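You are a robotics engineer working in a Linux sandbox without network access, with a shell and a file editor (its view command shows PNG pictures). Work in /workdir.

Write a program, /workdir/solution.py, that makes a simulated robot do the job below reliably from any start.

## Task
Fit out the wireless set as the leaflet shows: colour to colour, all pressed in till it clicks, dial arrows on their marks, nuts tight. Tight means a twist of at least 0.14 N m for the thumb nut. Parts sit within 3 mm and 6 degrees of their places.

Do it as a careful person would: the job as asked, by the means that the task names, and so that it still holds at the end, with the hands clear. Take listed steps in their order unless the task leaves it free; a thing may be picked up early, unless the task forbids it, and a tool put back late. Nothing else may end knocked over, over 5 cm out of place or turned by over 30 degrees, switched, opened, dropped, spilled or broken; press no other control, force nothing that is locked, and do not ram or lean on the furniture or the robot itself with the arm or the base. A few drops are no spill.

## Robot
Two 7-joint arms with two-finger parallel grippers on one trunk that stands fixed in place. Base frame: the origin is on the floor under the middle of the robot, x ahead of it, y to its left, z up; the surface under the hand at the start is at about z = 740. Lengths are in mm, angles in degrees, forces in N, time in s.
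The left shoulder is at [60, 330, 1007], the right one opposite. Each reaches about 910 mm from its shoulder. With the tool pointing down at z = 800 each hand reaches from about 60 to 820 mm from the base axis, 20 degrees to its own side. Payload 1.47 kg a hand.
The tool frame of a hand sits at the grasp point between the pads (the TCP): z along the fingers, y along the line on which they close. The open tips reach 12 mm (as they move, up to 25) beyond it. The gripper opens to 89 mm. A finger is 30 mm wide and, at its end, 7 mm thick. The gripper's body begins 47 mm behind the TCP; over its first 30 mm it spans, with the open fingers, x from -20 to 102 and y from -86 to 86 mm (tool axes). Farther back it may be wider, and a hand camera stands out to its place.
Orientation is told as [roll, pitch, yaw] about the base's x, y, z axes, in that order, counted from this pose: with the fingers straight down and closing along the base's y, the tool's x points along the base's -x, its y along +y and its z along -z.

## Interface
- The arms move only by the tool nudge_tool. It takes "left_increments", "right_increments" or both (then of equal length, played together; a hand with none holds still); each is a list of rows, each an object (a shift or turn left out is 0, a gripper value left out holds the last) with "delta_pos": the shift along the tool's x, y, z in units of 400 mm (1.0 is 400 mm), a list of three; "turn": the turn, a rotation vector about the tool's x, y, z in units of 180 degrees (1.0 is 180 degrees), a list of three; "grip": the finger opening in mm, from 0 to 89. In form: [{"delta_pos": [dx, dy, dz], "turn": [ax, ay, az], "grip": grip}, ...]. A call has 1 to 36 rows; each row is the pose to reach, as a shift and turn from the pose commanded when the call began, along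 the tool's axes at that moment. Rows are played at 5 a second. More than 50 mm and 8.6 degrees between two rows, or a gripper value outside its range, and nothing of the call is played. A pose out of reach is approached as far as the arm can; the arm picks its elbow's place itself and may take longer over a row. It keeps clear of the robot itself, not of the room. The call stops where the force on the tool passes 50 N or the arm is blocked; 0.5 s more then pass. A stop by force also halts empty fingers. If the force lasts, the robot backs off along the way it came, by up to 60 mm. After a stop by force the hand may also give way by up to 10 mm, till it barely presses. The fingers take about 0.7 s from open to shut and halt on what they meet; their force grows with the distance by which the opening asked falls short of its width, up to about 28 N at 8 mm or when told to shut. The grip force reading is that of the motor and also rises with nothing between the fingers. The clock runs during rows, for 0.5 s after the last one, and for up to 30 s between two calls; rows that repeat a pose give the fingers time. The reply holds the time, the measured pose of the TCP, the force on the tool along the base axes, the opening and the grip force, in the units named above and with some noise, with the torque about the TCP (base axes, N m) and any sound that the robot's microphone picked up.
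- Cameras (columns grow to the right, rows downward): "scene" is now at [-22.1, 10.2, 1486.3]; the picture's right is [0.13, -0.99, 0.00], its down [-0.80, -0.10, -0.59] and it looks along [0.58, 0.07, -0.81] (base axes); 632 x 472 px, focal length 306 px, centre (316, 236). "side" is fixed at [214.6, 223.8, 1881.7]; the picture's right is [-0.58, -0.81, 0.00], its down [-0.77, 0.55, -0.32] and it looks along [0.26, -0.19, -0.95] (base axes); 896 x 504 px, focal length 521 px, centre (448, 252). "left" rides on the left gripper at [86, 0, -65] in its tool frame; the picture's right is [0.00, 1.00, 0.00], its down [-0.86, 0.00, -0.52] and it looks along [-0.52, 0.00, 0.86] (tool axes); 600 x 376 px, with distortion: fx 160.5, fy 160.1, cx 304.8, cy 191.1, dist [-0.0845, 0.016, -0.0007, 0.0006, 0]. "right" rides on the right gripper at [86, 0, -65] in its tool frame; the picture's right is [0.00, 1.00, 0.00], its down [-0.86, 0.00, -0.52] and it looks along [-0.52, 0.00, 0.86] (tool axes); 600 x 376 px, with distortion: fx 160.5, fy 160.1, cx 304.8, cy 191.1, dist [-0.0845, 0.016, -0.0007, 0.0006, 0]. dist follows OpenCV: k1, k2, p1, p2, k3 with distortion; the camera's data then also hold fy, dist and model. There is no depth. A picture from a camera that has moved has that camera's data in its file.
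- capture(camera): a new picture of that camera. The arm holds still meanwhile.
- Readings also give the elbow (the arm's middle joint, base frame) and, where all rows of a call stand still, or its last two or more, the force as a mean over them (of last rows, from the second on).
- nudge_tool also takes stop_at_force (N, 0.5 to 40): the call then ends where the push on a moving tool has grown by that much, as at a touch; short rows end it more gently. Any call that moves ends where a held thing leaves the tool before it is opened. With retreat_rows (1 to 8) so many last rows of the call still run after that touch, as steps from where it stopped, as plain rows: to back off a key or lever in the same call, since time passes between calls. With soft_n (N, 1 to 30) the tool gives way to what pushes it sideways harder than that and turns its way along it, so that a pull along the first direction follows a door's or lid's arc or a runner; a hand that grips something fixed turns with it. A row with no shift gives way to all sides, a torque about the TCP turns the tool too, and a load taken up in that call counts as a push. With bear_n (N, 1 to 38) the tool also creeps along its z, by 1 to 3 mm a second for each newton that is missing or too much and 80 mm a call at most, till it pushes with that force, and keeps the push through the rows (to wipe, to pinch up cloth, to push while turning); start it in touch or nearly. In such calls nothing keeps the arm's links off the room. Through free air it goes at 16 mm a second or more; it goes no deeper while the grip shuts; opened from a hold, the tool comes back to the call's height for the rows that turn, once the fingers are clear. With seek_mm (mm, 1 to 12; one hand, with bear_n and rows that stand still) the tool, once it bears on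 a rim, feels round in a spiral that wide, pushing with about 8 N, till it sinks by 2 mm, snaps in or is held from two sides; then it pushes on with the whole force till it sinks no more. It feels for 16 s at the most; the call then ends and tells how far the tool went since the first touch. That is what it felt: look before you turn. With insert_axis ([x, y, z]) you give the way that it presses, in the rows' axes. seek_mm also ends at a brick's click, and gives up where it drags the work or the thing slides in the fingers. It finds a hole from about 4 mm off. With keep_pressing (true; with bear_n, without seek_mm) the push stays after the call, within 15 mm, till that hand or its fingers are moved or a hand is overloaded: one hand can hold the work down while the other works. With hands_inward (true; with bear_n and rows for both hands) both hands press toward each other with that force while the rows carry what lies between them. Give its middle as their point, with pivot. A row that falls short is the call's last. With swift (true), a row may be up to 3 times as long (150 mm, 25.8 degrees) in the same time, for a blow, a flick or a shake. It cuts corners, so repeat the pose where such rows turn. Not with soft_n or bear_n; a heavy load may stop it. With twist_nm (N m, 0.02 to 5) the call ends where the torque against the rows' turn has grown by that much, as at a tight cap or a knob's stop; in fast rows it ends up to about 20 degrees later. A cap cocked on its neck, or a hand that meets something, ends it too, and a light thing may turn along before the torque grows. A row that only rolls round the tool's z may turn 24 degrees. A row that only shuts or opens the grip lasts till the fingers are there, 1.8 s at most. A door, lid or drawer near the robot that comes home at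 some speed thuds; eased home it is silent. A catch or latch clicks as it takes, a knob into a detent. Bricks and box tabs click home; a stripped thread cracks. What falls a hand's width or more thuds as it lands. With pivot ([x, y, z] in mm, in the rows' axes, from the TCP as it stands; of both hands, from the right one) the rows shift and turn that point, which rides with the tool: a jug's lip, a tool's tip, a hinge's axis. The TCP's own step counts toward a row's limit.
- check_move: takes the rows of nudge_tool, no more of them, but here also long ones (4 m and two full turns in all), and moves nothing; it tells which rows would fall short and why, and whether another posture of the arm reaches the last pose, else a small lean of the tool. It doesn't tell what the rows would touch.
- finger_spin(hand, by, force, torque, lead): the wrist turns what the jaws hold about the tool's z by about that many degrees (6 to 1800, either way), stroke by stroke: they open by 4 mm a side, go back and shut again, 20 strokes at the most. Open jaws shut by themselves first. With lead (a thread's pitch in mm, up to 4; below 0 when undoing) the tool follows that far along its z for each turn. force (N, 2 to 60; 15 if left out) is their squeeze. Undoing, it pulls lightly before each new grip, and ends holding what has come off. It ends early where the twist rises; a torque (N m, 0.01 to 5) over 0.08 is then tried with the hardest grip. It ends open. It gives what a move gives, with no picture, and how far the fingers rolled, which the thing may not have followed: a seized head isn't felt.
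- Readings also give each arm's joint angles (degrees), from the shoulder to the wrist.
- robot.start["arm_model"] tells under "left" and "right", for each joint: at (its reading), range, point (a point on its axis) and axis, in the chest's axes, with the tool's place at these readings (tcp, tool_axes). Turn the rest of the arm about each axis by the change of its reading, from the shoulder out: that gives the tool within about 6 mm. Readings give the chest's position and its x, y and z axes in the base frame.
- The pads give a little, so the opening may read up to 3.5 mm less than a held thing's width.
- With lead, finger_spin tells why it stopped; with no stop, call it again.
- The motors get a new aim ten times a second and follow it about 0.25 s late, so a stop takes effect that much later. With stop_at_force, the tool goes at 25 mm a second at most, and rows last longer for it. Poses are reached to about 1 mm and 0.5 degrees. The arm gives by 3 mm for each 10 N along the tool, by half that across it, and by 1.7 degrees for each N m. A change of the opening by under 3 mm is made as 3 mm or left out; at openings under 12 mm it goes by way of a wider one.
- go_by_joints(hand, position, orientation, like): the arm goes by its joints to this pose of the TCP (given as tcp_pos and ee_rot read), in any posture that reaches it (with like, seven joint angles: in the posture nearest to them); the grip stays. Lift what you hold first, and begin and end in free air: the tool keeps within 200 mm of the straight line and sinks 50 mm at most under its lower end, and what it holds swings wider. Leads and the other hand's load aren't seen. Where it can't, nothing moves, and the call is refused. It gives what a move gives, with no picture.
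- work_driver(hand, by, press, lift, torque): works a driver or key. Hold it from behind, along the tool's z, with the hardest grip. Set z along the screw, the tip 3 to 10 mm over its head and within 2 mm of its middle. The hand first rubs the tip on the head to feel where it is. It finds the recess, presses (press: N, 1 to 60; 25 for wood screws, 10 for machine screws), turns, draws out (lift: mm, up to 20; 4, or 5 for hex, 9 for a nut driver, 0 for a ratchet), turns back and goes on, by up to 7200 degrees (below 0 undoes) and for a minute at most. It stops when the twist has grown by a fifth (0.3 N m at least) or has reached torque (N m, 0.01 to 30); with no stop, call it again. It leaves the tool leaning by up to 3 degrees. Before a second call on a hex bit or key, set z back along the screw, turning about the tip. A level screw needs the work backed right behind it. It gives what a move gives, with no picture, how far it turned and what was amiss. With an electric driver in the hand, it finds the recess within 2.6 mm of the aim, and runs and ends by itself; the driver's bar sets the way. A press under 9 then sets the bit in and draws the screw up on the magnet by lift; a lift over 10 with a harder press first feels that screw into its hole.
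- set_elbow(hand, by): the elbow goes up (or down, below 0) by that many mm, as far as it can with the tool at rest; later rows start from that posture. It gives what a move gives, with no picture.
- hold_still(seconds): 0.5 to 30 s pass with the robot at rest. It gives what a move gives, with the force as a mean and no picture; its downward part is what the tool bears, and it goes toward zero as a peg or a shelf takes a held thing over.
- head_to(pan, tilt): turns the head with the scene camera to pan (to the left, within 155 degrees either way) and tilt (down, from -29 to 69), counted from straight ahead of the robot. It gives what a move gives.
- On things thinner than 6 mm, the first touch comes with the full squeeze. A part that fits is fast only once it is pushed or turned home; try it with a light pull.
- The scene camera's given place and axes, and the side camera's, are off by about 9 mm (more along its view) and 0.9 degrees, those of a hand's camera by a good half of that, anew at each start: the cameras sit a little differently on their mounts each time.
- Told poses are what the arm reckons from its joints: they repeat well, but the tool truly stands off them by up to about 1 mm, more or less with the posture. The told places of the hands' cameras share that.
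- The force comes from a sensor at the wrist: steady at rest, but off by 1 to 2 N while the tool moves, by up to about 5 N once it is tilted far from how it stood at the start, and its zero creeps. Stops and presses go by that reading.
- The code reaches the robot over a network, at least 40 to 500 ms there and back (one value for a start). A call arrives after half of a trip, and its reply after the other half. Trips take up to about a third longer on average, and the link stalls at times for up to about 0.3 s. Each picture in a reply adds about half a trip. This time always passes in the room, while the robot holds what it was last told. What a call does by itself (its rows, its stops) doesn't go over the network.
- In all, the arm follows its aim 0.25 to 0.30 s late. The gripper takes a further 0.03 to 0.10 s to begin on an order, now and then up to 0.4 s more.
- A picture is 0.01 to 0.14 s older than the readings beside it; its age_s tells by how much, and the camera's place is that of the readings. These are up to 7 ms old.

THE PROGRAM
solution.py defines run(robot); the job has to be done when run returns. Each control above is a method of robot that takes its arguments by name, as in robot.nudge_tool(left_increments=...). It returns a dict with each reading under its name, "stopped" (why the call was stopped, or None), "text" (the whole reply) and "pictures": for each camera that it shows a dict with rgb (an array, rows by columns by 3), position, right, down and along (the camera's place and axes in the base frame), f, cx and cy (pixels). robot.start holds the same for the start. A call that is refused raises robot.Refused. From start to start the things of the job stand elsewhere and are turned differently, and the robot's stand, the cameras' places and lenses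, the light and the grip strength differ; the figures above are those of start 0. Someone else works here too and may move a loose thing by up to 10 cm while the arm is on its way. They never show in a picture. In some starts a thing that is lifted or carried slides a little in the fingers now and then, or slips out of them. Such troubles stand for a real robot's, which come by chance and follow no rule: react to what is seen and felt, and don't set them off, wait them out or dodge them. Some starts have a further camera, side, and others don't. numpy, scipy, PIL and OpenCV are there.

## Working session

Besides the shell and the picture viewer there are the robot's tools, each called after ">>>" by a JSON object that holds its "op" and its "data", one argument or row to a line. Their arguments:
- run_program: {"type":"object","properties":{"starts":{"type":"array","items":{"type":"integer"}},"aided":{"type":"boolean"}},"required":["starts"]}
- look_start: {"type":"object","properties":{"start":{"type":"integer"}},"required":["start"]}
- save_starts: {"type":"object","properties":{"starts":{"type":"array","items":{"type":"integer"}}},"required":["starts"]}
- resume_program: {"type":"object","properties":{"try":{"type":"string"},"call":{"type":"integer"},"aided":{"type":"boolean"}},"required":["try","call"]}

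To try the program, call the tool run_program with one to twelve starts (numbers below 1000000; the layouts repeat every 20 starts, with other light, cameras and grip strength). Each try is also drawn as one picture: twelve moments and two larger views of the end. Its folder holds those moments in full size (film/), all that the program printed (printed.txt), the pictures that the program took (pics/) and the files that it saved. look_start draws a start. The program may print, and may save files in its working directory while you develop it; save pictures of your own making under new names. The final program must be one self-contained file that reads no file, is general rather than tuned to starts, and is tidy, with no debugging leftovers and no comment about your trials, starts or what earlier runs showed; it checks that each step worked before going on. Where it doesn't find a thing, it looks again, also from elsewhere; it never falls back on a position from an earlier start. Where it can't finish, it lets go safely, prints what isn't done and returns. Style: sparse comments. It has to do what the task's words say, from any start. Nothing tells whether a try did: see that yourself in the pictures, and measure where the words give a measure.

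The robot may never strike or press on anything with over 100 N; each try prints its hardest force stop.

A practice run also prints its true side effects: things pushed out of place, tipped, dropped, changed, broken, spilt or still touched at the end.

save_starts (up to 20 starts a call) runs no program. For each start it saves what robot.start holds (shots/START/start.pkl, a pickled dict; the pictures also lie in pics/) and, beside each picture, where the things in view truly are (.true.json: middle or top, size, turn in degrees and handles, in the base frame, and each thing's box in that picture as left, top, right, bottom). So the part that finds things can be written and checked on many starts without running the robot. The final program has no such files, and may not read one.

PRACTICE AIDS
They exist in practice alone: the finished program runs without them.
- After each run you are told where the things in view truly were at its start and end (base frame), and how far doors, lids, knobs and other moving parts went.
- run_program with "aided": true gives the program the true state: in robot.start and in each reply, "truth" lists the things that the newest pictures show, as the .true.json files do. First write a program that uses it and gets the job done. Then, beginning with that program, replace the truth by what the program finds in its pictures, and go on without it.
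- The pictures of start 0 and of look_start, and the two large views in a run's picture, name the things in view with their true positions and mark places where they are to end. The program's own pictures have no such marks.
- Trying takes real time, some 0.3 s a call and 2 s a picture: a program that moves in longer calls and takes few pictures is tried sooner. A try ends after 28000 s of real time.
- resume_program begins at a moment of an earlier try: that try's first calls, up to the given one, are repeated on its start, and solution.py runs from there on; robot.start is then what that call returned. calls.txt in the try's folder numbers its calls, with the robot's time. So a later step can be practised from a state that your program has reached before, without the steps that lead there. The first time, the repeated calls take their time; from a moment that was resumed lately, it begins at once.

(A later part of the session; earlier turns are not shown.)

```bash
cd /workdir && cat src/m_look.py
```

```text
# ---------------------------------------------------------------- looking

PARKED, MOST_SWEEPS = (330, 440, 1130), 15
VALVE_KEY = Shape(2).block((12.7, 13.1), (-1.5, 1.5), (-35, -21), "white").block((13, 19.5), (-1.5, 1.5), (-38.5, -35.5), "white")


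def eye_pose(eye, yaw, down):
    """The tool pose that brings its camera to this place, looking along the yaw and so many degrees down."""
    rot = spin(Z, yaw) @ spin(Y, np.subtract(down, 58.8)) @ TOOL_DOWN
    return pose(rot, eye - turned(rot, CAMERA[:3, 3]))


def way_out(arm, tool, width, world, length=45.0):
    """The freest straight way out of this pose for the fingers, as a shift."""
    angles = np.arange(-90, 91, 10)
    ways = spin(Y, angles) @ -Z @ tool[:3, :3].T
    frames = shifted(tool, ways[:, None] * (length * np.linspace(0.15, 1, 9) ** 2)[:, None])
    gaps = np.minimum(clearance(frames, finger_spheres(width), world), clearance(frames, BODY, world))
    merit = np.minimum(gaps, 4).min(axis=1) + np.minimum(gaps, 20).mean(axis=1) / 5 + ways[:, 2] - np.abs(angles) / 150
    return length * ways[np.argmax(merit - np.minimum(arm.reach(frames[:, -1], Solids())[0], 50) / 10)]


def stiff(shift, turn, rot=np.eye(3)):
    """A stiffness for refine, from how far a pose may be off along and about the axes of rot."""
    axes = np.kron(np.eye(2), rot)
    return axes @ np.diag(4 / np.square(np.r_[np.broadcast_to(shift, 3), np.broadcast_to(turn, 3)])) @ axes.T


def corrected(view, seen, true):
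    """The view, moved so that what it showed at one frame lies at the other."""
    view = copy(view)
    view.told = true @ inverse(seen) @ view.told
    return view


def unseen_side(views, place):
    return 0.7 * Z - unit(sum((unit(view.eye - place) for view in views), 0 * Z) * (1, 1, 0))


def key_spin(kind, frame, views, cover, turns):
    """For each turn, how plainly the views show a valve's key there."""
    views = [corrected(view, shifted(frame, seen[:3, 3] - frame[:3, 3]), frame) for view in views
             for seen in refine(kind.shape, frame[None], [view], (2, 1.5, 1), cover, stiff(1.0, 0.2))]
    frames, cover = frame @ pose(spin(Z, turns)), cover + kind.shape.solids.grown(-1).moved(frame)
    return np.sqrt(edge_score(VALVE_KEY, frames, views, cover) * skin_score(VALVE_KEY, frames, views, cover))


def arrow_spin(kind, frame, views, cover, turns):
    """For each turn, how well the views' pictures of a dial's top match its arrow."""
    arrow = cv2.fillPoly(np.zeros((233, 233), np.uint8), [np.int32(np.multiply(ARROW, 8) + 116)], 1)
    arrow = cv2.GaussianBlur(arrow.astype(np.float32), (0, 0), 6)[::4, ::4]
    face, total, weight = level_grid(pose(), 14.5, 14.5, 11, 0.5), np.zeros(len(turns)), 0.05
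    within = (np.linalg.norm(face[..., :2], axis=-1) < 14.5).astype(np.float32)
    for view in views:
        facing = dot(unit(view.eye - frame[:3, 3]), frame[:3, 2])
        if facing > 0.35 and view.shows(carry(frame, face[within > 0][::20]), cover).mean() > 0.85:
            plans = (view.sample(view.project(level_grid(frame @ pose(spin(Z, turn)), 17.5, 17.5, 11, 0.5))).mean(axis=-1) for turn in turns)
            trust = (facing * 150 / np.linalg.norm(view.eye - frame[:3, 3])) ** 2
            total += trust * np.nan_to_num([cv2.matchTemplate(plan, arrow, cv2.TM_CCOEFF_NORMED, mask=within).max() for plan in plans], posinf=0)
            weight += trust
    return np.maximum(total / weight, 0) ** 2 * 0.6


def best_spin(kind, frame, views, cover, span=180):
    """The frame spun about its axis to where the arrow or key shows, and how plainly it shows."""
    turns = np.arange(-span, span, 1.0)
    scores = (key_spin if kind.sort == "valve" else arrow_spin)(kind, frame, views, cover, turns)
    return frame @ pose(spin(Z, turns[ndimage.gaussian_filter1d(scores, 2, mode="wrap").argmax()])), scores.max()


class Lookout:
    """Keeps track of where things are, and moves the arms among them."""

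    def __init__(self, robot):
        state = dict(robot.start, clicks=0)
        self.arms = [Arm(robot, hand, state) for hand in HANDS]
        self.parts = [Part(seat.kind) for seat in leaflet()]
        self.room, self.planner, self.ghosts, self.sweeps = None, None, [], 0

    def other(self, arm):
        return self.arms[arm is self.arms[0]]

    def loose(self):
        return [part for part in self.parts if not part.seat]

    def world(self, arm):
        things = self.planner.world() if self.planner else box((200, 1500), (-1500, 1500), (0, 1010))
        return things + self.other(arm).solids()

    def cover(self, part):
        """What may hide the part from a camera."""
        return self.planner.world(part).grown(-0.7).near(part.frame[:3, 3], 200)

    def go(self, arm, tool, then=None, stages=9):
        """Travel to the tool pose, in a posture that also suits the pose that is to follow."""
        world = self.world(arm)
        first, (q,) = arm.reach((tool if then is None else then)[None], world, arm.q, 2.5)
        second, (q,) = arm.reach(tool[None], world, q, 1.25, 6.0)
        if np.isinf(first + second):
            raise Trouble("out of reach")
        arm.travel(q, tool, world, self.room.inside if arm.load else None, stages)

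    def park(self, arm):
        tools = pose(spin(Z, np.arange(0, 360, 30)) @ TOOL_DOWN, np.multiply(PARKED, (1, arm.side, 1)))
        for _ in range(3):
            with suppress(Trouble):
                if np.linalg.norm((arm.tool - tools[0])[:3, 3]) > 20:
                    self.go(arm, tools[arm.reach(tools, Solids(), arm.q, cling=3.0)[0].argmin()])
                return
            arm.nudge(shifted(arm.aim, way_out(arm, arm.tool, arm.width, self.world(arm), 60)), stop_at_force=6, step=5)
        raise Trouble(f"the {arm.hand} arm is hemmed in")

    def use(self, arm):
        """Have the other arm keep out of this one's way."""
        if not self.other(arm).load:
            self.park(self.other(arm))

    def peek(self, arm, tool, room=0.0):
        """A picture from this pose, raised till the hand has so much room; none if the arm can't get there."""
        with suppress(Trouble):
            if arm.load:
                return []
            self.use(arm)
            if arm.width < 85:
                arm.grip(89)
            tools = shifted(tool, np.outer(np.arange(0, 150, 5), Z))
            self.go(arm, tools[np.argmax(clearance(tools, arm.spheres(), self.planner.world()) > room)], stages=3)
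            return [arm.capture()]
        return []

    def overview(self):
        """Views from high above, and the case's frame as they show it."""
        views = []
        for x, apart, yaw, down in ((314, 330, 0, 59), (560, 340, 180, 79), (480, 250, 180, 85), (640, 420, 180, 70)):
            for arm in self.arms:
                with suppress(Trouble):
                    self.go(arm, eye_pose([x, 70 + arm.side * apart, 1160], yaw, down))
                    views.append(arm.capture())
            if len(views) >= 4:
                case, likeness = spot_case(views)
                if likeness > 0.24 - 0.01 * len(views):
                    return views, case
        raise Trouble("the set was not found")

    def view_panel(self, case):
        views = []
        for arm in self.arms:
            for yaw, down in ((-100, 60), (-140, 85), (180, 50), (130, 85), (90, 75)):
                eye = case[:3, 3] + (-20, 80 * arm.side, PANEL) - 195 * spin(Z, arm.side * yaw) @ spin(Y, down) @ X
                views += self.peek(arm, eye_pose(np.minimum(eye, (self.room.far - 45, 1e4, 1e4)), arm.side * yaw, down), 38)
        return views

    def tune_cameras(self, case):
        """Calibrate the hands' cameras on the panel; gives the case's frame."""
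        views, guesses, cameras = [], [case], [arm.camera for arm in self.arms]
        for _ in range(2):
            views += self.view_panel(guesses[0])
            with suppress(Trouble):
                guesses = [spot_case(views)[0], case]
                case = tune(views, guesses, cameras)
                for camera in cameras:
                    balance(views, case, camera)
                return case
        raise Trouble("the panel was not recognised")

    def survey(self):
        """Find the set and the parts; look closer at what is doubtful, and again for what is missing."""
        views, case = self.overview()
        room = self.room = Room(case)
        room.extras = box((0, 1500), (-1500, 1500), (0, 865))
        self.planner = Planner(room, self.arms, self.parts)
        room.case = self.tune_cameras(case)
        room.trays = np.array([find_tray(views, room.case, end) for end in (-1, 1)])
        low = self.sweep()
        room.measure(views + low)
        room.measure_back(views + low, Solids())
        self.find(self.parts, low)
        room.measure_back(views + low, union(part.solids for part in self.parts))
        for tries in range(3):
            for part in self.parts:
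                if part.frame is not None and part.score < part.kind.sure * (1.15 if tries == 0 and "cream" in part.kind.name else 0.95):
                    with suppress(Trouble):
                        self.inspect(part)
            if tries == 2 or all(part.frame is not None for part in self.parts):
                break
            self.review()
        found = [part for part in self.parts if part.frame is not None]
        room.measure_back(views + low, union(part.solids for part in found))
        room.holders = union(HOLDERS[part.kind.name].moved(levelled(part.kind, part.frame)) for part in found
                             if part.kind.name in HOLDERS and room.level(part.frame[:3, 3]) == TRAY)

    def sweep(self):
        """Low views all over the table, from other places each time."""
        (_, right, _), (far, left, _) = self.room.spread()
        ahead, aside, down = ((0, 0, 74), (-40, 70, 88), (20, -60, 58))[self.sweeps % 3]
        self.sweeps += 1
        xs, ys = far + ahead - np.array([50, 150, 250, 350]), np.linspace(left + 30, right - 30, 6) + aside
        lanes = [(self.arms[0], ys[2::-1]), (self.arms[1], ys[3:])]
        return [view for arm, own in lanes for lane, y in enumerate(own) for x in xs[::(-1) ** lane]
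                for view in self.peek(arm, eye_pose([x, y, 898 + down], 180, down), 10)]

    def find(self, parts, views, near=None, ghosts=()):
        """Look for these parts in the views, all over the table or about a place, but not where the ghosts are."""
        room = self.room
        low, high = np.array([room.near, room.right, 0]), np.array([room.far + 70, room.left, PANEL + 1 if self.sweeps > 1 else TRAY + 1])
        if near is not None:
            low, high = np.maximum(low, near - 170), np.r_[np.minimum(high, near + 170)[:2], PANEL + 1]
        for part in parts:
            part.frame = None
        if parts and views and np.all(high - low > 40):
            find_parts(parts, [part for part in self.parts if part not in parts] + list(ghosts), views, room, low, high)

    def look(self, place, size, count, without=(), wanted=(), downs=(35, 52, 70), distances=(90, 125, 170)):
        """Pictures of a place from several sides, the first ones from about the wanted directions."""
        yaw, down, distance, aside, lower = np.array(list(itertools.product(range(0, 360, 30), downs, distances, (-35, 0, 35), (0, 15)))).T
        rays, arms = spin(Z, yaw) @ spin(Y, down) @ X, [arm for arm in self.arms if not arm.load]
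        eyes = place - rays * (distance + size)[:, None]
        tools, spheres = eye_pose(eyes, yaw + aside, down + lower), np.r_[finger_spheres(89)[np.r_[0:8, 34:46]], BODY]
        points, holder = place + np.r_[circle(5) * 0.6, [0.4 * Z]] * size, union(arm.solids() for arm in self.arms if arm.load)
        cover = self.planner.world(*without).grown(-0.7) + union(gripper_solids(arm.width).moved(arm.tool) for arm in self.arms if arm.load)
        cost = distance / 40 + np.abs(aside) / 50 + 8 * cover.near(place, 200).hide(*np.broadcast_arrays(points, eyes[:, None])).mean(axis=1)
        tips = carry(tools, spheres[:8, :3])
        cost[(clearance(tools, spheres, self.planner.world() + holder.grown(10) + TRUNK) < 15) | np.any(tips[..., 2] < self.room.level(tips) + 40, axis=1)] = np.inf
        views, wanted = [], list(wanted)
        for _ in range(count + 4):
            total = cost + (angle_between(-rays, wanted[len(views)]) / 12 if len(views) < len(wanted) else 0)
            best = np.argsort(total)[:200]
            costs = np.array([arm.reach(tools[best], self.room.walls() + holder, arm.q)[0] + total[best]
                              + 2 * (bool(views) and arm.camera is not views[-1].camera) for arm in arms])
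            if np.isinf(costs.min()):
                break
            pick = best[costs.min(axis=0).argmin()]
            new = self.peek(arms[costs.min(axis=1).argmin()], tools[pick])
            cost += (9 if new else 2) * np.maximum(1 - angle_between(rays, rays[pick]) / 100, 0) ** 2
            cost[pick], views = np.inf, views + new
            if len(views) == count:
                break
        return views

    def size_up(self, part, views):
        """Fit the part afresh near where it was taken to be; gives whether it is there."""
        kind, place = part.kind, part.frame[:3, 3]
        cover, ground = self.cover(part), self.planner.ground(part).near(place, 90)
        if not views:
            return False
        fits = [polish(kind, part.frame[None], views, cover, ground)]
        if fits[0][1] < kind.sure or kind.sort in ("nut", "knob", "dial", "plug"):
            patch = kind.patches[0]
            fits.append(fit_at(kind, patch, carry(fits[0][0], patch.anchors).mean(axis=0), views, cover, ground))
        frame, part.score = max(fits, key=lambda fit: fit[1])
        there = part.score > kind.sure * max(0.6, 0.8 - 0.05 * part.troubles)
        if there:
            part.frame = frame
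        return there

    def inspect(self, part):
        """Make sure of the poses of the part and its neighbours from close by; gives the views."""
        kind, place, axis = part.kind, part.frame[:3, 3], part.frame[:3, 2]
        ends = [axis + 0.6 * Z, 0.6 * Z - axis] if kind.name == "knob" and abs(axis[2]) < 0.6 else []
        views = self.look(place, kind.size, 3, without=[part], wanted=ends)
        there = self.size_up(part, views)
        if 0.5 * kind.sure < part.score < 0.9 * kind.sure:
            views += self.look(place, kind.size, 2, without=[part], wanted=[unseen_side(views, place)])
            there = self.size_up(part, views)
        if not there:
            self.lose(part)
            self.seek_near(part, place)
            raise Trouble(f"the {kind.name} was not where it had been seen")
        for other in self.loose():
            if other is not part and other.solids.distance(place) < kind.size + 35 and not self.size_up(other, views):
                frame = other.frame
                self.find([other], views, place)
                other.frame = other.frame if other.frame is not None and other.score > other.kind.sure else frame
        return views

    def find_key(self, part, views):
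        """Spin the part's frame to its arrow or key; gives whether that was seen."""
        kind, place = part.kind, part.frame[:3, 3]
        if part.frame[2, 2] < (0.97 if kind.sort == "valve" else 0.3):
            return False
        for _ in range(3):
            frame, plainness = best_spin(kind, part.frame, views, self.cover(part))
            if plainness > 0.3:
                break
            views += self.look(place, kind.size, 1, without=[part], wanted=[unseen_side(views, place)])
        else:
            return False
        if kind.sort == "valve":
            views += self.look(carry(frame, [(17, 0, -32)])[0], 10, 1, without=[part], wanted=[frame[:3, 0] + 0.7 * Z])
            frame = best_spin(kind, frame, views, self.cover(part), 25)[0]
        part.frame = frame
        return True

    def lose(self, part):
        self.ghosts.append(Part(part.kind, part.frame))
        part.frame = None

    def seek_near(self, part, place):
        place = place * (1, 1, 0) + (self.room.level(place) + 15) * Z
        self.find([part], self.look(place, 70, 4, downs=(55, 75), distances=(130, 160)), place)

    def follow_case(self, views, start=None, reaches=(5, 3, 2)):
        """The case's frame as these views show it, if they do."""
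        cover = union(part.solids for part in self.parts).grown(1).moved(inverse(self.room.case))
        case, agreeing = calibrate(views, self.room.case if start is None else start, (), reaches, cover)
        return (case, True) if agreeing.sum() > 25 and agreeing.mean() > 0.5 else (self.room.case, False)

    def review(self):
        """Sweep the table again: follow the case, check the loose parts and look for the missing ones."""
        views, room = self.sweep(), self.room
        close = best_views(views, room.case[:3, 3] + PANEL * Z, Solids(), 6)
        case, seen = self.follow_case(close)
        if not seen:
            case = self.follow_case(close, spot_case(close)[0], (12, 8, 5, 3, 2))[0]
        for part in self.parts:
            if part.seat:
                part.frame = case @ inverse(room.case) @ part.frame
        room.case = case
        lost = [part for part in self.loose() if part.frame is None or not self.size_up(part, best_views(views, part.frame[:3, 3], self.cover(part), 6))]
        self.find(lost, views, ghosts=self.ghosts)
        self.ghosts = []

    def locate(self, kind):
        """The loose part of this kind that was seen best; sweeps the table for it if need be."""
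        for tries in range(4):
            seen = [part for part in self.loose() if part.kind is kind and part.frame is not None]
            if seen:
                return max(seen, key=lambda part: part.score - part.troubles / 10)
            if tries < 3 and self.sweeps < MOST_SWEEPS:
                self.review()
        return None
```

```bash
cd /workdir && cat src/k_grasp.py src/l_plan.py
```

```text
# ---------------------------------------------------------------- grasps

def stretch_of(low, high):
    """Contact points along a part's axis, and the length that each stands for."""
    count = max(3, round((high - low) / 2))
    return np.outer(low + (np.arange(count) + 0.5) / count * (high - low), Z), (high - low) / count


def annulus(inner, outer, step):
    points = level_grid(pose(), outer, outer, 0, step).reshape(-1, 3)
    radii = np.linalg.norm(points, axis=1)
    return points[(radii >= inner) & (radii <= outer)][:, (0, 2, 1)], step ** 2 / 8


def grips_of(name):
    """Where the pads can take a part: the turn that brings y onto the closing line, the width, the contact, and a cost."""
    across, endwise, sideways = np.eye(3), spin(X, 90), spin(Z, 90)
    if name == "link":
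        return [(across, 16, (np.array([(x, 0, z) for x in range(-44, 45, 4) for z in (-1.5, 0, 1.5)]), 1.6), 0)]
    if name.endswith("coil"):
        radius, (line, length) = COIL_RADII[name.split()[0]], stretch_of(-9, 9)
        return [(sideways, 19, annulus(15, radius - 1, 4), 0)] + [(spin(X, turn), 2 * radius, (line[:, ::-1], length), 0.8 + abs(turn) / 40)
                                                                  for turn in (0, -22, 22, -44, 44)]
    if name.endswith("valve"):
        widest = 31 if name.startswith("orange") else 20
        return [(across, 43.5, (stretch_of(widest - 5, widest + 5)[0], 2.8), 0), (across, 26, stretch_of(-47, -21), 3)]
    if name.endswith("plug"):
        return [(across, 14, stretch_of(-7, 17), 0), (endwise, 37.7, annulus(0, 3, 1.5), 2)]
    return {"nut": [(across, 21.7, stretch_of(-3.3, 7.5), 0), (across, 14, stretch_of(-7.5, -3.3), 0), (endwise, 15, annulus(2.5, 7, 2), 1)],
            "cartridge": [(across, 12.2, stretch_of(-27, 27), 0)],
            "knob": [(across, 24, stretch_of(-11.3, 10.6), 0), (endwise, 22.8, annulus(3, 11, 3), 1)],
            "dial": [(across, 34.4, stretch_of(-7, 10.3), 0), (across, 61.6, (stretch_of(-11.3, -9.8)[0], 1.5), 2)]}[name]


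def grip_risk(tools, fingers, world, place):
    """What it costs that the hand comes near things in these poses; over 50 where it would touch them."""
    close = world.near(place, 135)
    flat = (np.abs(close.frames[:, 2, 2]) > 0.999) & (close.halves[:, 0] > 50) & (close.frames[:, 2, 3] + close.halves[:, 2] < place[2])
    low, near, body = clearance(tools, fingers[:, :16], close[flat]), np.zeros(len(tools)), np.zeros(len(tools))
    up = low > -3
    low[up] = clearance(tools[up], fingers[up], close[flat])
    near[up] = np.minimum(clearance(tools[up], fingers[up], close[~flat]), 4 + low[up])
    body[up] = clearance(tools[up], BODY, (world + TRUNK).near(place, 330))
    touch = np.maximum(0.7 - np.minimum(low, near), 0) + np.maximum(3 - body, 0)
    return np.maximum(2 - low, 0) / 2 + (np.maximum(5 - near, 0) / 3) ** 2 + (np.maximum(15 - body, 0) / 10) ** 2 + 50 * (touch > 0) + 8 * touch


def pad_cost(across, deep, length):
    """For contact points so far across and behind the finger tips: how much of each the pads cover, and what that grip costs."""
    contact = np.clip(np.minimum(15 - np.abs(across), np.minimum(deep, 37 - deep)), 0, 5) / 5 * length
    total = contact.sum(axis=-1) + 1e-6
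    return contact, 1.5 * np.log(np.maximum(1, 14 / total)) + np.abs(dot(contact, across)) / total / 20


class Grasps:
    """The tool poses in which a kind of part can be held, in the part's frame; each stands for all its copies about z."""
    GAP = 3.0

    def __init__(self, kind):
        self.copies = pose(spin(Z, np.arange(0, 360, 15 if kind.round else 180)))
        grips, rows = grips_of(kind.name), []
        for way, ((turn, width, (points, length), extra), lean) in enumerate(itertools.product(grips, range(0, 360, 15))):
            rot, fingers, found = spin(Y, lean) @ TOOL_DOWN, finger_spheres(width), []
            across, deep = points @ rot[:, 0], points @ rot[:, 2]
            middle = points.mean(axis=0) * (width != 37.7) @ rot[:, 0]
            for aside, depth in itertools.product(np.arange(-40, 41, 4), (2.5, 3.5, 5, 7, 9, 12, 16, 21, 28)):
                contact, cost = pad_cost(across - middle - aside, deep.min() + depth - deep, length)
                if contact.sum() > 0.9:
                    origin = rot @ (middle + aside, 0, deep.min() + depth - tip_reach(width))
                    centre = turn @ (contact @ points) / contact.sum()
                    cost += extra + np.linalg.norm(centre) / 50 + abs(depth - 16) / 100
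                    found.append((cost, pose(turn @ rot, turn @ origin), width, way, centre, depth))
            gaps_left = clearance(np.array([row[1] for row in found]), np.r_[fingers, BODY[:6]], kind.shape.solids) if found else []
            found = sorted((row for row, gap in zip(found, gaps_left) if gap > -0.7), key=lambda row: row[0])
            firsts = np.unique([row[5] for row in found], return_index=True)[1]
            rows += [row[:5] for k, row in enumerate(found) if k in firsts or k % (1 + len(found) // 22) == 0]
        self.cost, self.frames, self.width, self.way, self.centre = (np.array(column) for column in zip(*rows))
        self.fingers = np.array([np.r_[finger_spheres(width)[:8], finger_spheres(width + 2 * self.GAP)] for width in self.width])
        self.leaders = np.unique(self.way, return_index=True)[1]
        self.way = np.searchsorted(self.way[self.leaders], self.way)

    def frame(self, index):
        copy, k = np.divmod(index, len(self.frames))
        return self.copies[copy] @ self.frames[k]

    def judge(self, frame, world, arms, steepest=95.0, ease=60.0):
        """The cost of each grasp [arm, copy, grasp] with the part at this frame, tilts costing more the less the ease."""
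        tools = (frame @ self.copies)[:, None] @ self.frames[self.leaders]
        tilt, place = angle_between(tools[..., :3, 2], -Z), frame[:3, 3]
        world, ways = world.near(place, 700), np.full((len(arms),) + tilt.shape, np.inf)
        free = tilt <= steepest
        free[free] = clearance(tools[free], BODY, (world + TRUNK).near(place, 330)) > -15
        for k, arm in enumerate(arms):
            ways[k][free] = arm.reach(shifted(tools[free], 45 * Z), world, spare=12)[0] + (tilt[free] / ease) ** 2
        cost = ways[:, :, self.way] + self.cost
        copy, k = np.nonzero(np.isfinite(cost).any(axis=0))
        risk = grip_risk((frame @ self.copies)[copy] @ self.frames[k], self.fingers[k], world, place)
        cost[:, copy, k] += np.where(risk < 50, risk, np.inf)
        return cost

    def apart(self, first, second):
        """How far two grippers keep from each other when they hold the part by these grasps."""
        relative = inverse(self.frame(first)) @ self.frame(second)
        first, second = np.broadcast_arrays(first % len(self.frames), second % len(self.frames))
        gap = np.full(len(relative), -1.0)
        for width in np.unique(self.width[first]):
            pick = (self.width[first] == width) & (relative[:, 2, 2] < 0.3)
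            hand = gripper_solids(width) + gripper_solids(width + 10)[1:] + balls(BODY[6:, :3], BODY[6:, 3])
            gap[pick] = clearance(relative[pick], self.fingers[second[pick], :24], hand[:9])
            pick &= gap > 1.5
            gap[pick] = np.minimum(clearance(relative[pick], self.fingers[second[pick]], hand), clearance(relative[pick], BODY, hand) / 3)
        return gap

    def hand_over(self, taking, giving, dice):
        """The cheapest pair of grasps, out of these two tables of costs, in which two hands can hold the part at once."""
        options = []
        for table in (taking, giving):
            ranks = (table + dice.uniform(0, 0.3, table.shape)).argsort(axis=0).argsort(axis=0)
            options.append(np.flatnonzero(np.isfinite(table) & (ranks < 4)))
        if not (len(options[0]) and len(options[1])):
            return np.inf, None, None
        first, second = (dice.choice(option, 6000) for option in options)
        for sweep in range(5):
            gap = self.apart(first, second)
            cost = np.where(gap > 1.8, taking.flat[first] + giving.flat[second] + (np.maximum(6 - gap, 0) / 3) ** 2, np.inf)
            best = cost.min(), first[cost.argmin()], second[cost.argmin()]
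            if np.isinf(best[0]):
                break
            first, second = np.broadcast_arrays(*((options[0], best[2]) if sweep % 2 else (best[1], options[1])))
        return best


# ---------------------------------------------------------------- planning

@dataclass(eq=False)
class Seat:
    """Where a part belongs, in the case's frame; how far above that it enters, and below what height it is surely in."""
    kind: Kind
    frame: np.ndarray
    entry: float
    snug: float
    done: bool = False

    @property
    def snaps(self):
        return self.kind.name not in ("link", "nut")


def leaflet():
    upright = np.eye(3)
    steps = [("link", np.mean(STUDS, axis=0), 829.5, 17, 5, upright)]
    steps += [("nut", stud, 839.2, 12, 9, upright) for stud in STUDS]
    steps += [("cartridge", CLIPS, 828, 15, 6, spin(Y, 90))]
    steps += [("knob", shaft, 832, 13, 8, upright) for shaft in KNOB_SHAFTS]
    steps += [("dial", shaft, 832, 13, 8, upright) for shaft in DIAL_SHAFTS]
    steps += [(f"{paint} plug", place, 839.2, 11, 6.5, upright) for paint, *place in PLUG_SOCKETS]
    steps += [(f"{paint} coil", place, 844.5 + COIL_RADII[paint], 12, 7, upright) for paint, *place in COIL_SOCKETS]
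    steps += [(f"{paint} valve", place, 867, 17, 4.5, spin(Z, -90)) for paint, *place in VALVE_SOCKETS]
    return [Seat(KINDS[name], pose(rot, [*place, z]), entry, snug) for name, place, z, entry, snug, rot in steps]


@dataclass
class Grip:
    arm: Arm
    frame: np.ndarray
    width: float
    askew: bool = False


@dataclass
class Move:
    """A part's way from where it lies to a seat or a resting place, by one grip or by two with a change of hands."""
    cost: float = np.inf
    grips: tuple = ()
    target: np.ndarray = None
    seat: Seat = None


def like_misses(part, tools):
    """The extra cost of tool poses that are turned like those in which the part was missed."""
    return sum(3 * np.exp(-(angle_between(tools[..., :3, 2], tool[:3, 2]) ** 2 + wrap(angle_between(tools[..., :3, 1], tool[:3, 1]), 180) ** 2) / 30 ** 2)
               for tool in part.missed)


class Planner:
    def __init__(self, room, arms, parts):
        self.room, self.arms, self.parts, self.dice = room, arms, parts, np.random.default_rng(0)

    def ground(self, *without):
        held = [arm.load for arm in self.arms]
        return self.room.ground() + union(part.solids for part in self.parts if part not in (*without, *held))

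    def world(self, *without):
        return self.ground(*without) + self.room.fittings() + self.room.walls()

    def takings(self, part, *without):
        """The costs of the grasps where the part lies."""
        start, grasps = levelled(part.kind, part.frame), part.kind.grasps
        return grasps.judge(start, self.world(part, *without), self.arms) + like_misses(part, (start @ grasps.copies)[:, None] @ grasps.frames)

    def snatch(self, part):
        """The cost and grip by which to get a part out of a tight place; the fingers may stand askew and turn it as they shut."""
        world, hull = self.world(part).near(part.frame[:3, 3], 700), carry(part.frame, part.kind.shape.hull)
        axis, best = part.frame[:3, 2 if part.kind.round else 0], (np.inf, None)
        for turn, width, (points, length), _ in grips_of(part.kind.name):
            if not np.allclose(turn, np.eye(3)):
                continue
            spine, tip = carry(part.frame, points), tip_reach(width)
            spread = np.array([180, 60, 35, 1, 14, 8])
            tries = self.dice.uniform(-1, 1, (4000, 6)) * spread + (0, 0, 0, 0, 0, 8)
            for share in (0.2, 0.15, 0.1, 0.06, 0.04, 0.02, 0.01):
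                yaw, lean, roll, along, aside, depth = tries.T
                rots = spin(Z, yaw) @ spin(Y, lean) @ spin(X, roll) @ TOOL_DOWN
                anchors = spine.mean(axis=0) + np.outer(along, spine[-1] - spine[0]) / 2
                tools = pose(rots, anchors - turned(rots, np.c_[aside, 0 * aside, tip - depth]))
                x, y, z = np.moveaxis(carry(inverse(tools), hull), -1, 0)
                y = y * (np.abs(x) < 17) * (z < tip + 1)
                tools, widths = shifted(tools, rots[:, :, 1] * (y.max(axis=1) + y.min(axis=1))[:, None] / 2), np.ptp(y, axis=1)
                x, _, z = np.moveaxis(carry(inverse(tools), spine), -1, 0)
                fingers = np.concatenate([FINGERS[round(width) + 0 * widths.astype(int), :8], FINGERS[np.minimum(widths + 6, 89).astype(int)]], axis=1)
                cost = (pad_cost(x, tip - z, length)[1] + (np.degrees(np.arcsin(np.abs(rots[:, :, 1] @ axis))) / 35) ** 2 + np.maximum(widths - 82, 0) * 50
                        + grip_risk(tools, fingers, world, part.frame[:3, 3]) + like_misses(part, tools) + (roll / 30) ** 2 + (lean / 60) ** 2)
                order = np.argsort(cost)[:400]
                costs = cost[order] + [np.minimum(arm.reach(shifted(tools[order], 25 * Z), world, spare=6)[0], 80) for arm in self.arms]
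                arm, pick = np.divmod(costs.argmin(), len(order))
                if costs.min() < min(best[0], 14):
                    best = costs.min(), Grip(self.arms[arm], inverse(part.frame) @ tools[order[pick]], widths[order[pick]], True)
                tries = np.repeat(tries[order[np.argsort(costs.min(axis=0))[:50]]], 24, axis=0)
                tries += self.dice.normal(0, share, tries.shape) * np.minimum(spread, 90) * self.dice.uniform(0, 2, (len(tries), 1))
        return best

    def join(self, part, taking, giving, target, keyed):
        """The best move, given the costs of the grasps where the part lies and at the target."""
        grasps, spare = part.kind.grasps, inverse(part.frame) @ levelled(part.kind, part.frame)
        free = giving if keyed else np.broadcast_to(giving.min(axis=1, keepdims=True), giving.shape)
        total = taking + free
        arm, index = np.divmod(total.argmin(), total[0].size)
        cost, holds = total.min(), [(arm, index)]
        for first, second in ((0, 1), (1, 0)):
            if taking[first].min() + free[second].min() + 4.5 < cost:
                pair, take, give = grasps.hand_over(taking[first], free[second], self.dice)
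                if pair + 3 < cost:
                    cost, holds = pair + 3, [(first, take), (second, give)]
        if np.isinf(cost):
            return Move()
        arm, (copy, k) = holds[-1][0], np.divmod(holds[-1][1], len(grasps.frames))
        if not keyed:
            target = target @ grasps.copies[giving[arm, :, k].argmin()] @ inverse(grasps.copies[copy])
        grips = [Grip(self.arms[arm], spare @ grasps.frame(index), grasps.width[index % len(grasps.frames)]) for arm, index in holds]
        return Move(cost, grips, target @ inverse(spare))

    def resting_places(self, part, tilt, toward, world, count=5):
        """Poses in open places on the table, the trays or the panel, the handiest first."""
        room, shape = self.room, part.kind.shape
        points = shape.hull @ spin(Y, tilt).T
        radius, height = np.linalg.norm(points[:, :2], axis=1).max(), -points[:, 2].min()
        spots = level_grid(pose(pos=[(room.near + room.far) / 2, (room.left + room.right) / 2, 0]),
                           (room.far - room.near) / 2, (room.left - room.right) / 2, 0, 15).reshape(-1, 3)
        spots[:, 2] = room.level(spots)
        rims = spots[:, None] + circle(8) * (radius + 12)
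        spots = spots[np.all((room.level(rims) == spots[:, 2:]) & room.inside(rims, 20), axis=1)]
        distances = world.distances(spots + 10 * Z)
        rise = world.frames[:, 2, 3] + dot(np.abs(world.frames[:, 2, :3]), world.halves) - spots[:, 2:]
        space, elbow_room = (np.where(rise > least, distances, 1e3).min(axis=1) - radius for least in (2, 60))
        cost = np.linalg.norm(spots - toward, axis=1) / 250 - np.minimum(space, 50) / 25 - np.minimum(elbow_room, 130) / 50
        cost += 1.0 * (spots[:, 2] > TRAY) + 0.5 * (spots[:, 2] < TRAY) + np.where(room.inside(spots, 70), 0, 1)
        chosen = []
        for spot in spots[space > 8][np.argsort(cost[space > 8])]:
            if len(chosen) < count and all(np.linalg.norm(spot - other) > 110 for other in chosen):
                chosen.append(spot)
        yaws = (0,) if tilt % 180 == 0 and part.kind.round else (0, 180, 90, 270)
        return [pose(spin(Z, yaw) @ spin(Y, tilt), spot + height * Z) for spot in chosen for yaw in yaws]

    def route(self, part, seat, ready=True):
        """The next move that brings the part toward its seat; one that is not ready has to be stood up first."""
        kind, grasps, world = part.kind, part.kind.grasps, self.world(part)
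        start, taking = levelled(kind, part.frame), self.takings(part)
        if np.isinf(taking.min()):
            return Move()
        keyed = kind.keyed and ready
        home = self.room.case @ seat.frame @ (inverse(part.frame) @ start if keyed else pose())
        lever = np.linalg.norm((grasps.centre @ seat.frame[:3, :3].T)[:, :2], axis=1) / 15
        homes = [home, home @ REVERSE][:1 + (kind.name == "cartridge")]
        givings = [grasps.judge(frame, world, self.arms, {"nut": 1, "valve": 31}.get(kind.sort, 65), 38) + lever for frame in homes]
        best = min((self.join(part, taking, giving, frame, keyed) for frame, giving in zip(homes, givings) if ready), key=lambda move: move.cost, default=Move())
        best.seat, onward = seat, np.min(givings, axis=(0, 2))
        for rest in self.resting_places(part, kind.rests[0], (start + home)[:3, 3] / 2, world) if best.cost > 8 else ():
            there = grasps.judge(rest, world, self.arms)
            rest_of_way = np.min(there.min(axis=1) + onward) + 1
            if np.isinf(rest_of_way) and np.isinf(best.cost):
                rest_of_way = there.min() + 30
            if taking.min() + there.min() + rest_of_way < best.cost:
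                move = self.join(part, taking, there, rest, False)
                move.cost += rest_of_way
                best = min(best, move, key=lambda move: move.cost)
            if best.cost < taking.min() + onward.min() + 9:
                break
        return best

    def put_aside(self, part, away_from):
        """A move that lays the part down in the open, much as it lies now."""
        kind, world = part.kind, self.world(part)
        start = levelled(kind, part.frame)
        taking, best = self.takings(part), Move()
        tilt = kind.rests[(spin(Y, np.array(kind.rests))[:, 2] @ start[2, :3]).argmax()]
        tilts = dict.fromkeys([kind.rests[0]] if kind.sort == "coil" or tilt == 46 else [kind.rests[0], tilt])
        for tilt in tilts if np.isfinite(taking.min()) else ():
            for rest in self.resting_places(part, tilt, start[:3, 3], world + post(90, TABLE, PANEL, *away_from[:2]), 3):
                best = min(best, self.join(part, taking, kind.grasps.judge(rest, world, self.arms), rest, False), key=lambda move: move.cost)
                if best.cost < taking.min() + 6:
                    return best
        return best

    def in_the_way(self, part):
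        """Loose neighbours without which the part could be taken much more safely, the worst first."""
        def best(*without):
            return self.takings(part, *without).min()

        near = [other for other in self.parts if other is not part and not other.seat and other.solids.distance(part.frame[:3, 3]) < 90]
        if not near or best(*near) + 4 >= best():
            return []
        return sorted(near, key=lambda other: (best(other), other.solids.distance(part.frame[:3, 3])))
```

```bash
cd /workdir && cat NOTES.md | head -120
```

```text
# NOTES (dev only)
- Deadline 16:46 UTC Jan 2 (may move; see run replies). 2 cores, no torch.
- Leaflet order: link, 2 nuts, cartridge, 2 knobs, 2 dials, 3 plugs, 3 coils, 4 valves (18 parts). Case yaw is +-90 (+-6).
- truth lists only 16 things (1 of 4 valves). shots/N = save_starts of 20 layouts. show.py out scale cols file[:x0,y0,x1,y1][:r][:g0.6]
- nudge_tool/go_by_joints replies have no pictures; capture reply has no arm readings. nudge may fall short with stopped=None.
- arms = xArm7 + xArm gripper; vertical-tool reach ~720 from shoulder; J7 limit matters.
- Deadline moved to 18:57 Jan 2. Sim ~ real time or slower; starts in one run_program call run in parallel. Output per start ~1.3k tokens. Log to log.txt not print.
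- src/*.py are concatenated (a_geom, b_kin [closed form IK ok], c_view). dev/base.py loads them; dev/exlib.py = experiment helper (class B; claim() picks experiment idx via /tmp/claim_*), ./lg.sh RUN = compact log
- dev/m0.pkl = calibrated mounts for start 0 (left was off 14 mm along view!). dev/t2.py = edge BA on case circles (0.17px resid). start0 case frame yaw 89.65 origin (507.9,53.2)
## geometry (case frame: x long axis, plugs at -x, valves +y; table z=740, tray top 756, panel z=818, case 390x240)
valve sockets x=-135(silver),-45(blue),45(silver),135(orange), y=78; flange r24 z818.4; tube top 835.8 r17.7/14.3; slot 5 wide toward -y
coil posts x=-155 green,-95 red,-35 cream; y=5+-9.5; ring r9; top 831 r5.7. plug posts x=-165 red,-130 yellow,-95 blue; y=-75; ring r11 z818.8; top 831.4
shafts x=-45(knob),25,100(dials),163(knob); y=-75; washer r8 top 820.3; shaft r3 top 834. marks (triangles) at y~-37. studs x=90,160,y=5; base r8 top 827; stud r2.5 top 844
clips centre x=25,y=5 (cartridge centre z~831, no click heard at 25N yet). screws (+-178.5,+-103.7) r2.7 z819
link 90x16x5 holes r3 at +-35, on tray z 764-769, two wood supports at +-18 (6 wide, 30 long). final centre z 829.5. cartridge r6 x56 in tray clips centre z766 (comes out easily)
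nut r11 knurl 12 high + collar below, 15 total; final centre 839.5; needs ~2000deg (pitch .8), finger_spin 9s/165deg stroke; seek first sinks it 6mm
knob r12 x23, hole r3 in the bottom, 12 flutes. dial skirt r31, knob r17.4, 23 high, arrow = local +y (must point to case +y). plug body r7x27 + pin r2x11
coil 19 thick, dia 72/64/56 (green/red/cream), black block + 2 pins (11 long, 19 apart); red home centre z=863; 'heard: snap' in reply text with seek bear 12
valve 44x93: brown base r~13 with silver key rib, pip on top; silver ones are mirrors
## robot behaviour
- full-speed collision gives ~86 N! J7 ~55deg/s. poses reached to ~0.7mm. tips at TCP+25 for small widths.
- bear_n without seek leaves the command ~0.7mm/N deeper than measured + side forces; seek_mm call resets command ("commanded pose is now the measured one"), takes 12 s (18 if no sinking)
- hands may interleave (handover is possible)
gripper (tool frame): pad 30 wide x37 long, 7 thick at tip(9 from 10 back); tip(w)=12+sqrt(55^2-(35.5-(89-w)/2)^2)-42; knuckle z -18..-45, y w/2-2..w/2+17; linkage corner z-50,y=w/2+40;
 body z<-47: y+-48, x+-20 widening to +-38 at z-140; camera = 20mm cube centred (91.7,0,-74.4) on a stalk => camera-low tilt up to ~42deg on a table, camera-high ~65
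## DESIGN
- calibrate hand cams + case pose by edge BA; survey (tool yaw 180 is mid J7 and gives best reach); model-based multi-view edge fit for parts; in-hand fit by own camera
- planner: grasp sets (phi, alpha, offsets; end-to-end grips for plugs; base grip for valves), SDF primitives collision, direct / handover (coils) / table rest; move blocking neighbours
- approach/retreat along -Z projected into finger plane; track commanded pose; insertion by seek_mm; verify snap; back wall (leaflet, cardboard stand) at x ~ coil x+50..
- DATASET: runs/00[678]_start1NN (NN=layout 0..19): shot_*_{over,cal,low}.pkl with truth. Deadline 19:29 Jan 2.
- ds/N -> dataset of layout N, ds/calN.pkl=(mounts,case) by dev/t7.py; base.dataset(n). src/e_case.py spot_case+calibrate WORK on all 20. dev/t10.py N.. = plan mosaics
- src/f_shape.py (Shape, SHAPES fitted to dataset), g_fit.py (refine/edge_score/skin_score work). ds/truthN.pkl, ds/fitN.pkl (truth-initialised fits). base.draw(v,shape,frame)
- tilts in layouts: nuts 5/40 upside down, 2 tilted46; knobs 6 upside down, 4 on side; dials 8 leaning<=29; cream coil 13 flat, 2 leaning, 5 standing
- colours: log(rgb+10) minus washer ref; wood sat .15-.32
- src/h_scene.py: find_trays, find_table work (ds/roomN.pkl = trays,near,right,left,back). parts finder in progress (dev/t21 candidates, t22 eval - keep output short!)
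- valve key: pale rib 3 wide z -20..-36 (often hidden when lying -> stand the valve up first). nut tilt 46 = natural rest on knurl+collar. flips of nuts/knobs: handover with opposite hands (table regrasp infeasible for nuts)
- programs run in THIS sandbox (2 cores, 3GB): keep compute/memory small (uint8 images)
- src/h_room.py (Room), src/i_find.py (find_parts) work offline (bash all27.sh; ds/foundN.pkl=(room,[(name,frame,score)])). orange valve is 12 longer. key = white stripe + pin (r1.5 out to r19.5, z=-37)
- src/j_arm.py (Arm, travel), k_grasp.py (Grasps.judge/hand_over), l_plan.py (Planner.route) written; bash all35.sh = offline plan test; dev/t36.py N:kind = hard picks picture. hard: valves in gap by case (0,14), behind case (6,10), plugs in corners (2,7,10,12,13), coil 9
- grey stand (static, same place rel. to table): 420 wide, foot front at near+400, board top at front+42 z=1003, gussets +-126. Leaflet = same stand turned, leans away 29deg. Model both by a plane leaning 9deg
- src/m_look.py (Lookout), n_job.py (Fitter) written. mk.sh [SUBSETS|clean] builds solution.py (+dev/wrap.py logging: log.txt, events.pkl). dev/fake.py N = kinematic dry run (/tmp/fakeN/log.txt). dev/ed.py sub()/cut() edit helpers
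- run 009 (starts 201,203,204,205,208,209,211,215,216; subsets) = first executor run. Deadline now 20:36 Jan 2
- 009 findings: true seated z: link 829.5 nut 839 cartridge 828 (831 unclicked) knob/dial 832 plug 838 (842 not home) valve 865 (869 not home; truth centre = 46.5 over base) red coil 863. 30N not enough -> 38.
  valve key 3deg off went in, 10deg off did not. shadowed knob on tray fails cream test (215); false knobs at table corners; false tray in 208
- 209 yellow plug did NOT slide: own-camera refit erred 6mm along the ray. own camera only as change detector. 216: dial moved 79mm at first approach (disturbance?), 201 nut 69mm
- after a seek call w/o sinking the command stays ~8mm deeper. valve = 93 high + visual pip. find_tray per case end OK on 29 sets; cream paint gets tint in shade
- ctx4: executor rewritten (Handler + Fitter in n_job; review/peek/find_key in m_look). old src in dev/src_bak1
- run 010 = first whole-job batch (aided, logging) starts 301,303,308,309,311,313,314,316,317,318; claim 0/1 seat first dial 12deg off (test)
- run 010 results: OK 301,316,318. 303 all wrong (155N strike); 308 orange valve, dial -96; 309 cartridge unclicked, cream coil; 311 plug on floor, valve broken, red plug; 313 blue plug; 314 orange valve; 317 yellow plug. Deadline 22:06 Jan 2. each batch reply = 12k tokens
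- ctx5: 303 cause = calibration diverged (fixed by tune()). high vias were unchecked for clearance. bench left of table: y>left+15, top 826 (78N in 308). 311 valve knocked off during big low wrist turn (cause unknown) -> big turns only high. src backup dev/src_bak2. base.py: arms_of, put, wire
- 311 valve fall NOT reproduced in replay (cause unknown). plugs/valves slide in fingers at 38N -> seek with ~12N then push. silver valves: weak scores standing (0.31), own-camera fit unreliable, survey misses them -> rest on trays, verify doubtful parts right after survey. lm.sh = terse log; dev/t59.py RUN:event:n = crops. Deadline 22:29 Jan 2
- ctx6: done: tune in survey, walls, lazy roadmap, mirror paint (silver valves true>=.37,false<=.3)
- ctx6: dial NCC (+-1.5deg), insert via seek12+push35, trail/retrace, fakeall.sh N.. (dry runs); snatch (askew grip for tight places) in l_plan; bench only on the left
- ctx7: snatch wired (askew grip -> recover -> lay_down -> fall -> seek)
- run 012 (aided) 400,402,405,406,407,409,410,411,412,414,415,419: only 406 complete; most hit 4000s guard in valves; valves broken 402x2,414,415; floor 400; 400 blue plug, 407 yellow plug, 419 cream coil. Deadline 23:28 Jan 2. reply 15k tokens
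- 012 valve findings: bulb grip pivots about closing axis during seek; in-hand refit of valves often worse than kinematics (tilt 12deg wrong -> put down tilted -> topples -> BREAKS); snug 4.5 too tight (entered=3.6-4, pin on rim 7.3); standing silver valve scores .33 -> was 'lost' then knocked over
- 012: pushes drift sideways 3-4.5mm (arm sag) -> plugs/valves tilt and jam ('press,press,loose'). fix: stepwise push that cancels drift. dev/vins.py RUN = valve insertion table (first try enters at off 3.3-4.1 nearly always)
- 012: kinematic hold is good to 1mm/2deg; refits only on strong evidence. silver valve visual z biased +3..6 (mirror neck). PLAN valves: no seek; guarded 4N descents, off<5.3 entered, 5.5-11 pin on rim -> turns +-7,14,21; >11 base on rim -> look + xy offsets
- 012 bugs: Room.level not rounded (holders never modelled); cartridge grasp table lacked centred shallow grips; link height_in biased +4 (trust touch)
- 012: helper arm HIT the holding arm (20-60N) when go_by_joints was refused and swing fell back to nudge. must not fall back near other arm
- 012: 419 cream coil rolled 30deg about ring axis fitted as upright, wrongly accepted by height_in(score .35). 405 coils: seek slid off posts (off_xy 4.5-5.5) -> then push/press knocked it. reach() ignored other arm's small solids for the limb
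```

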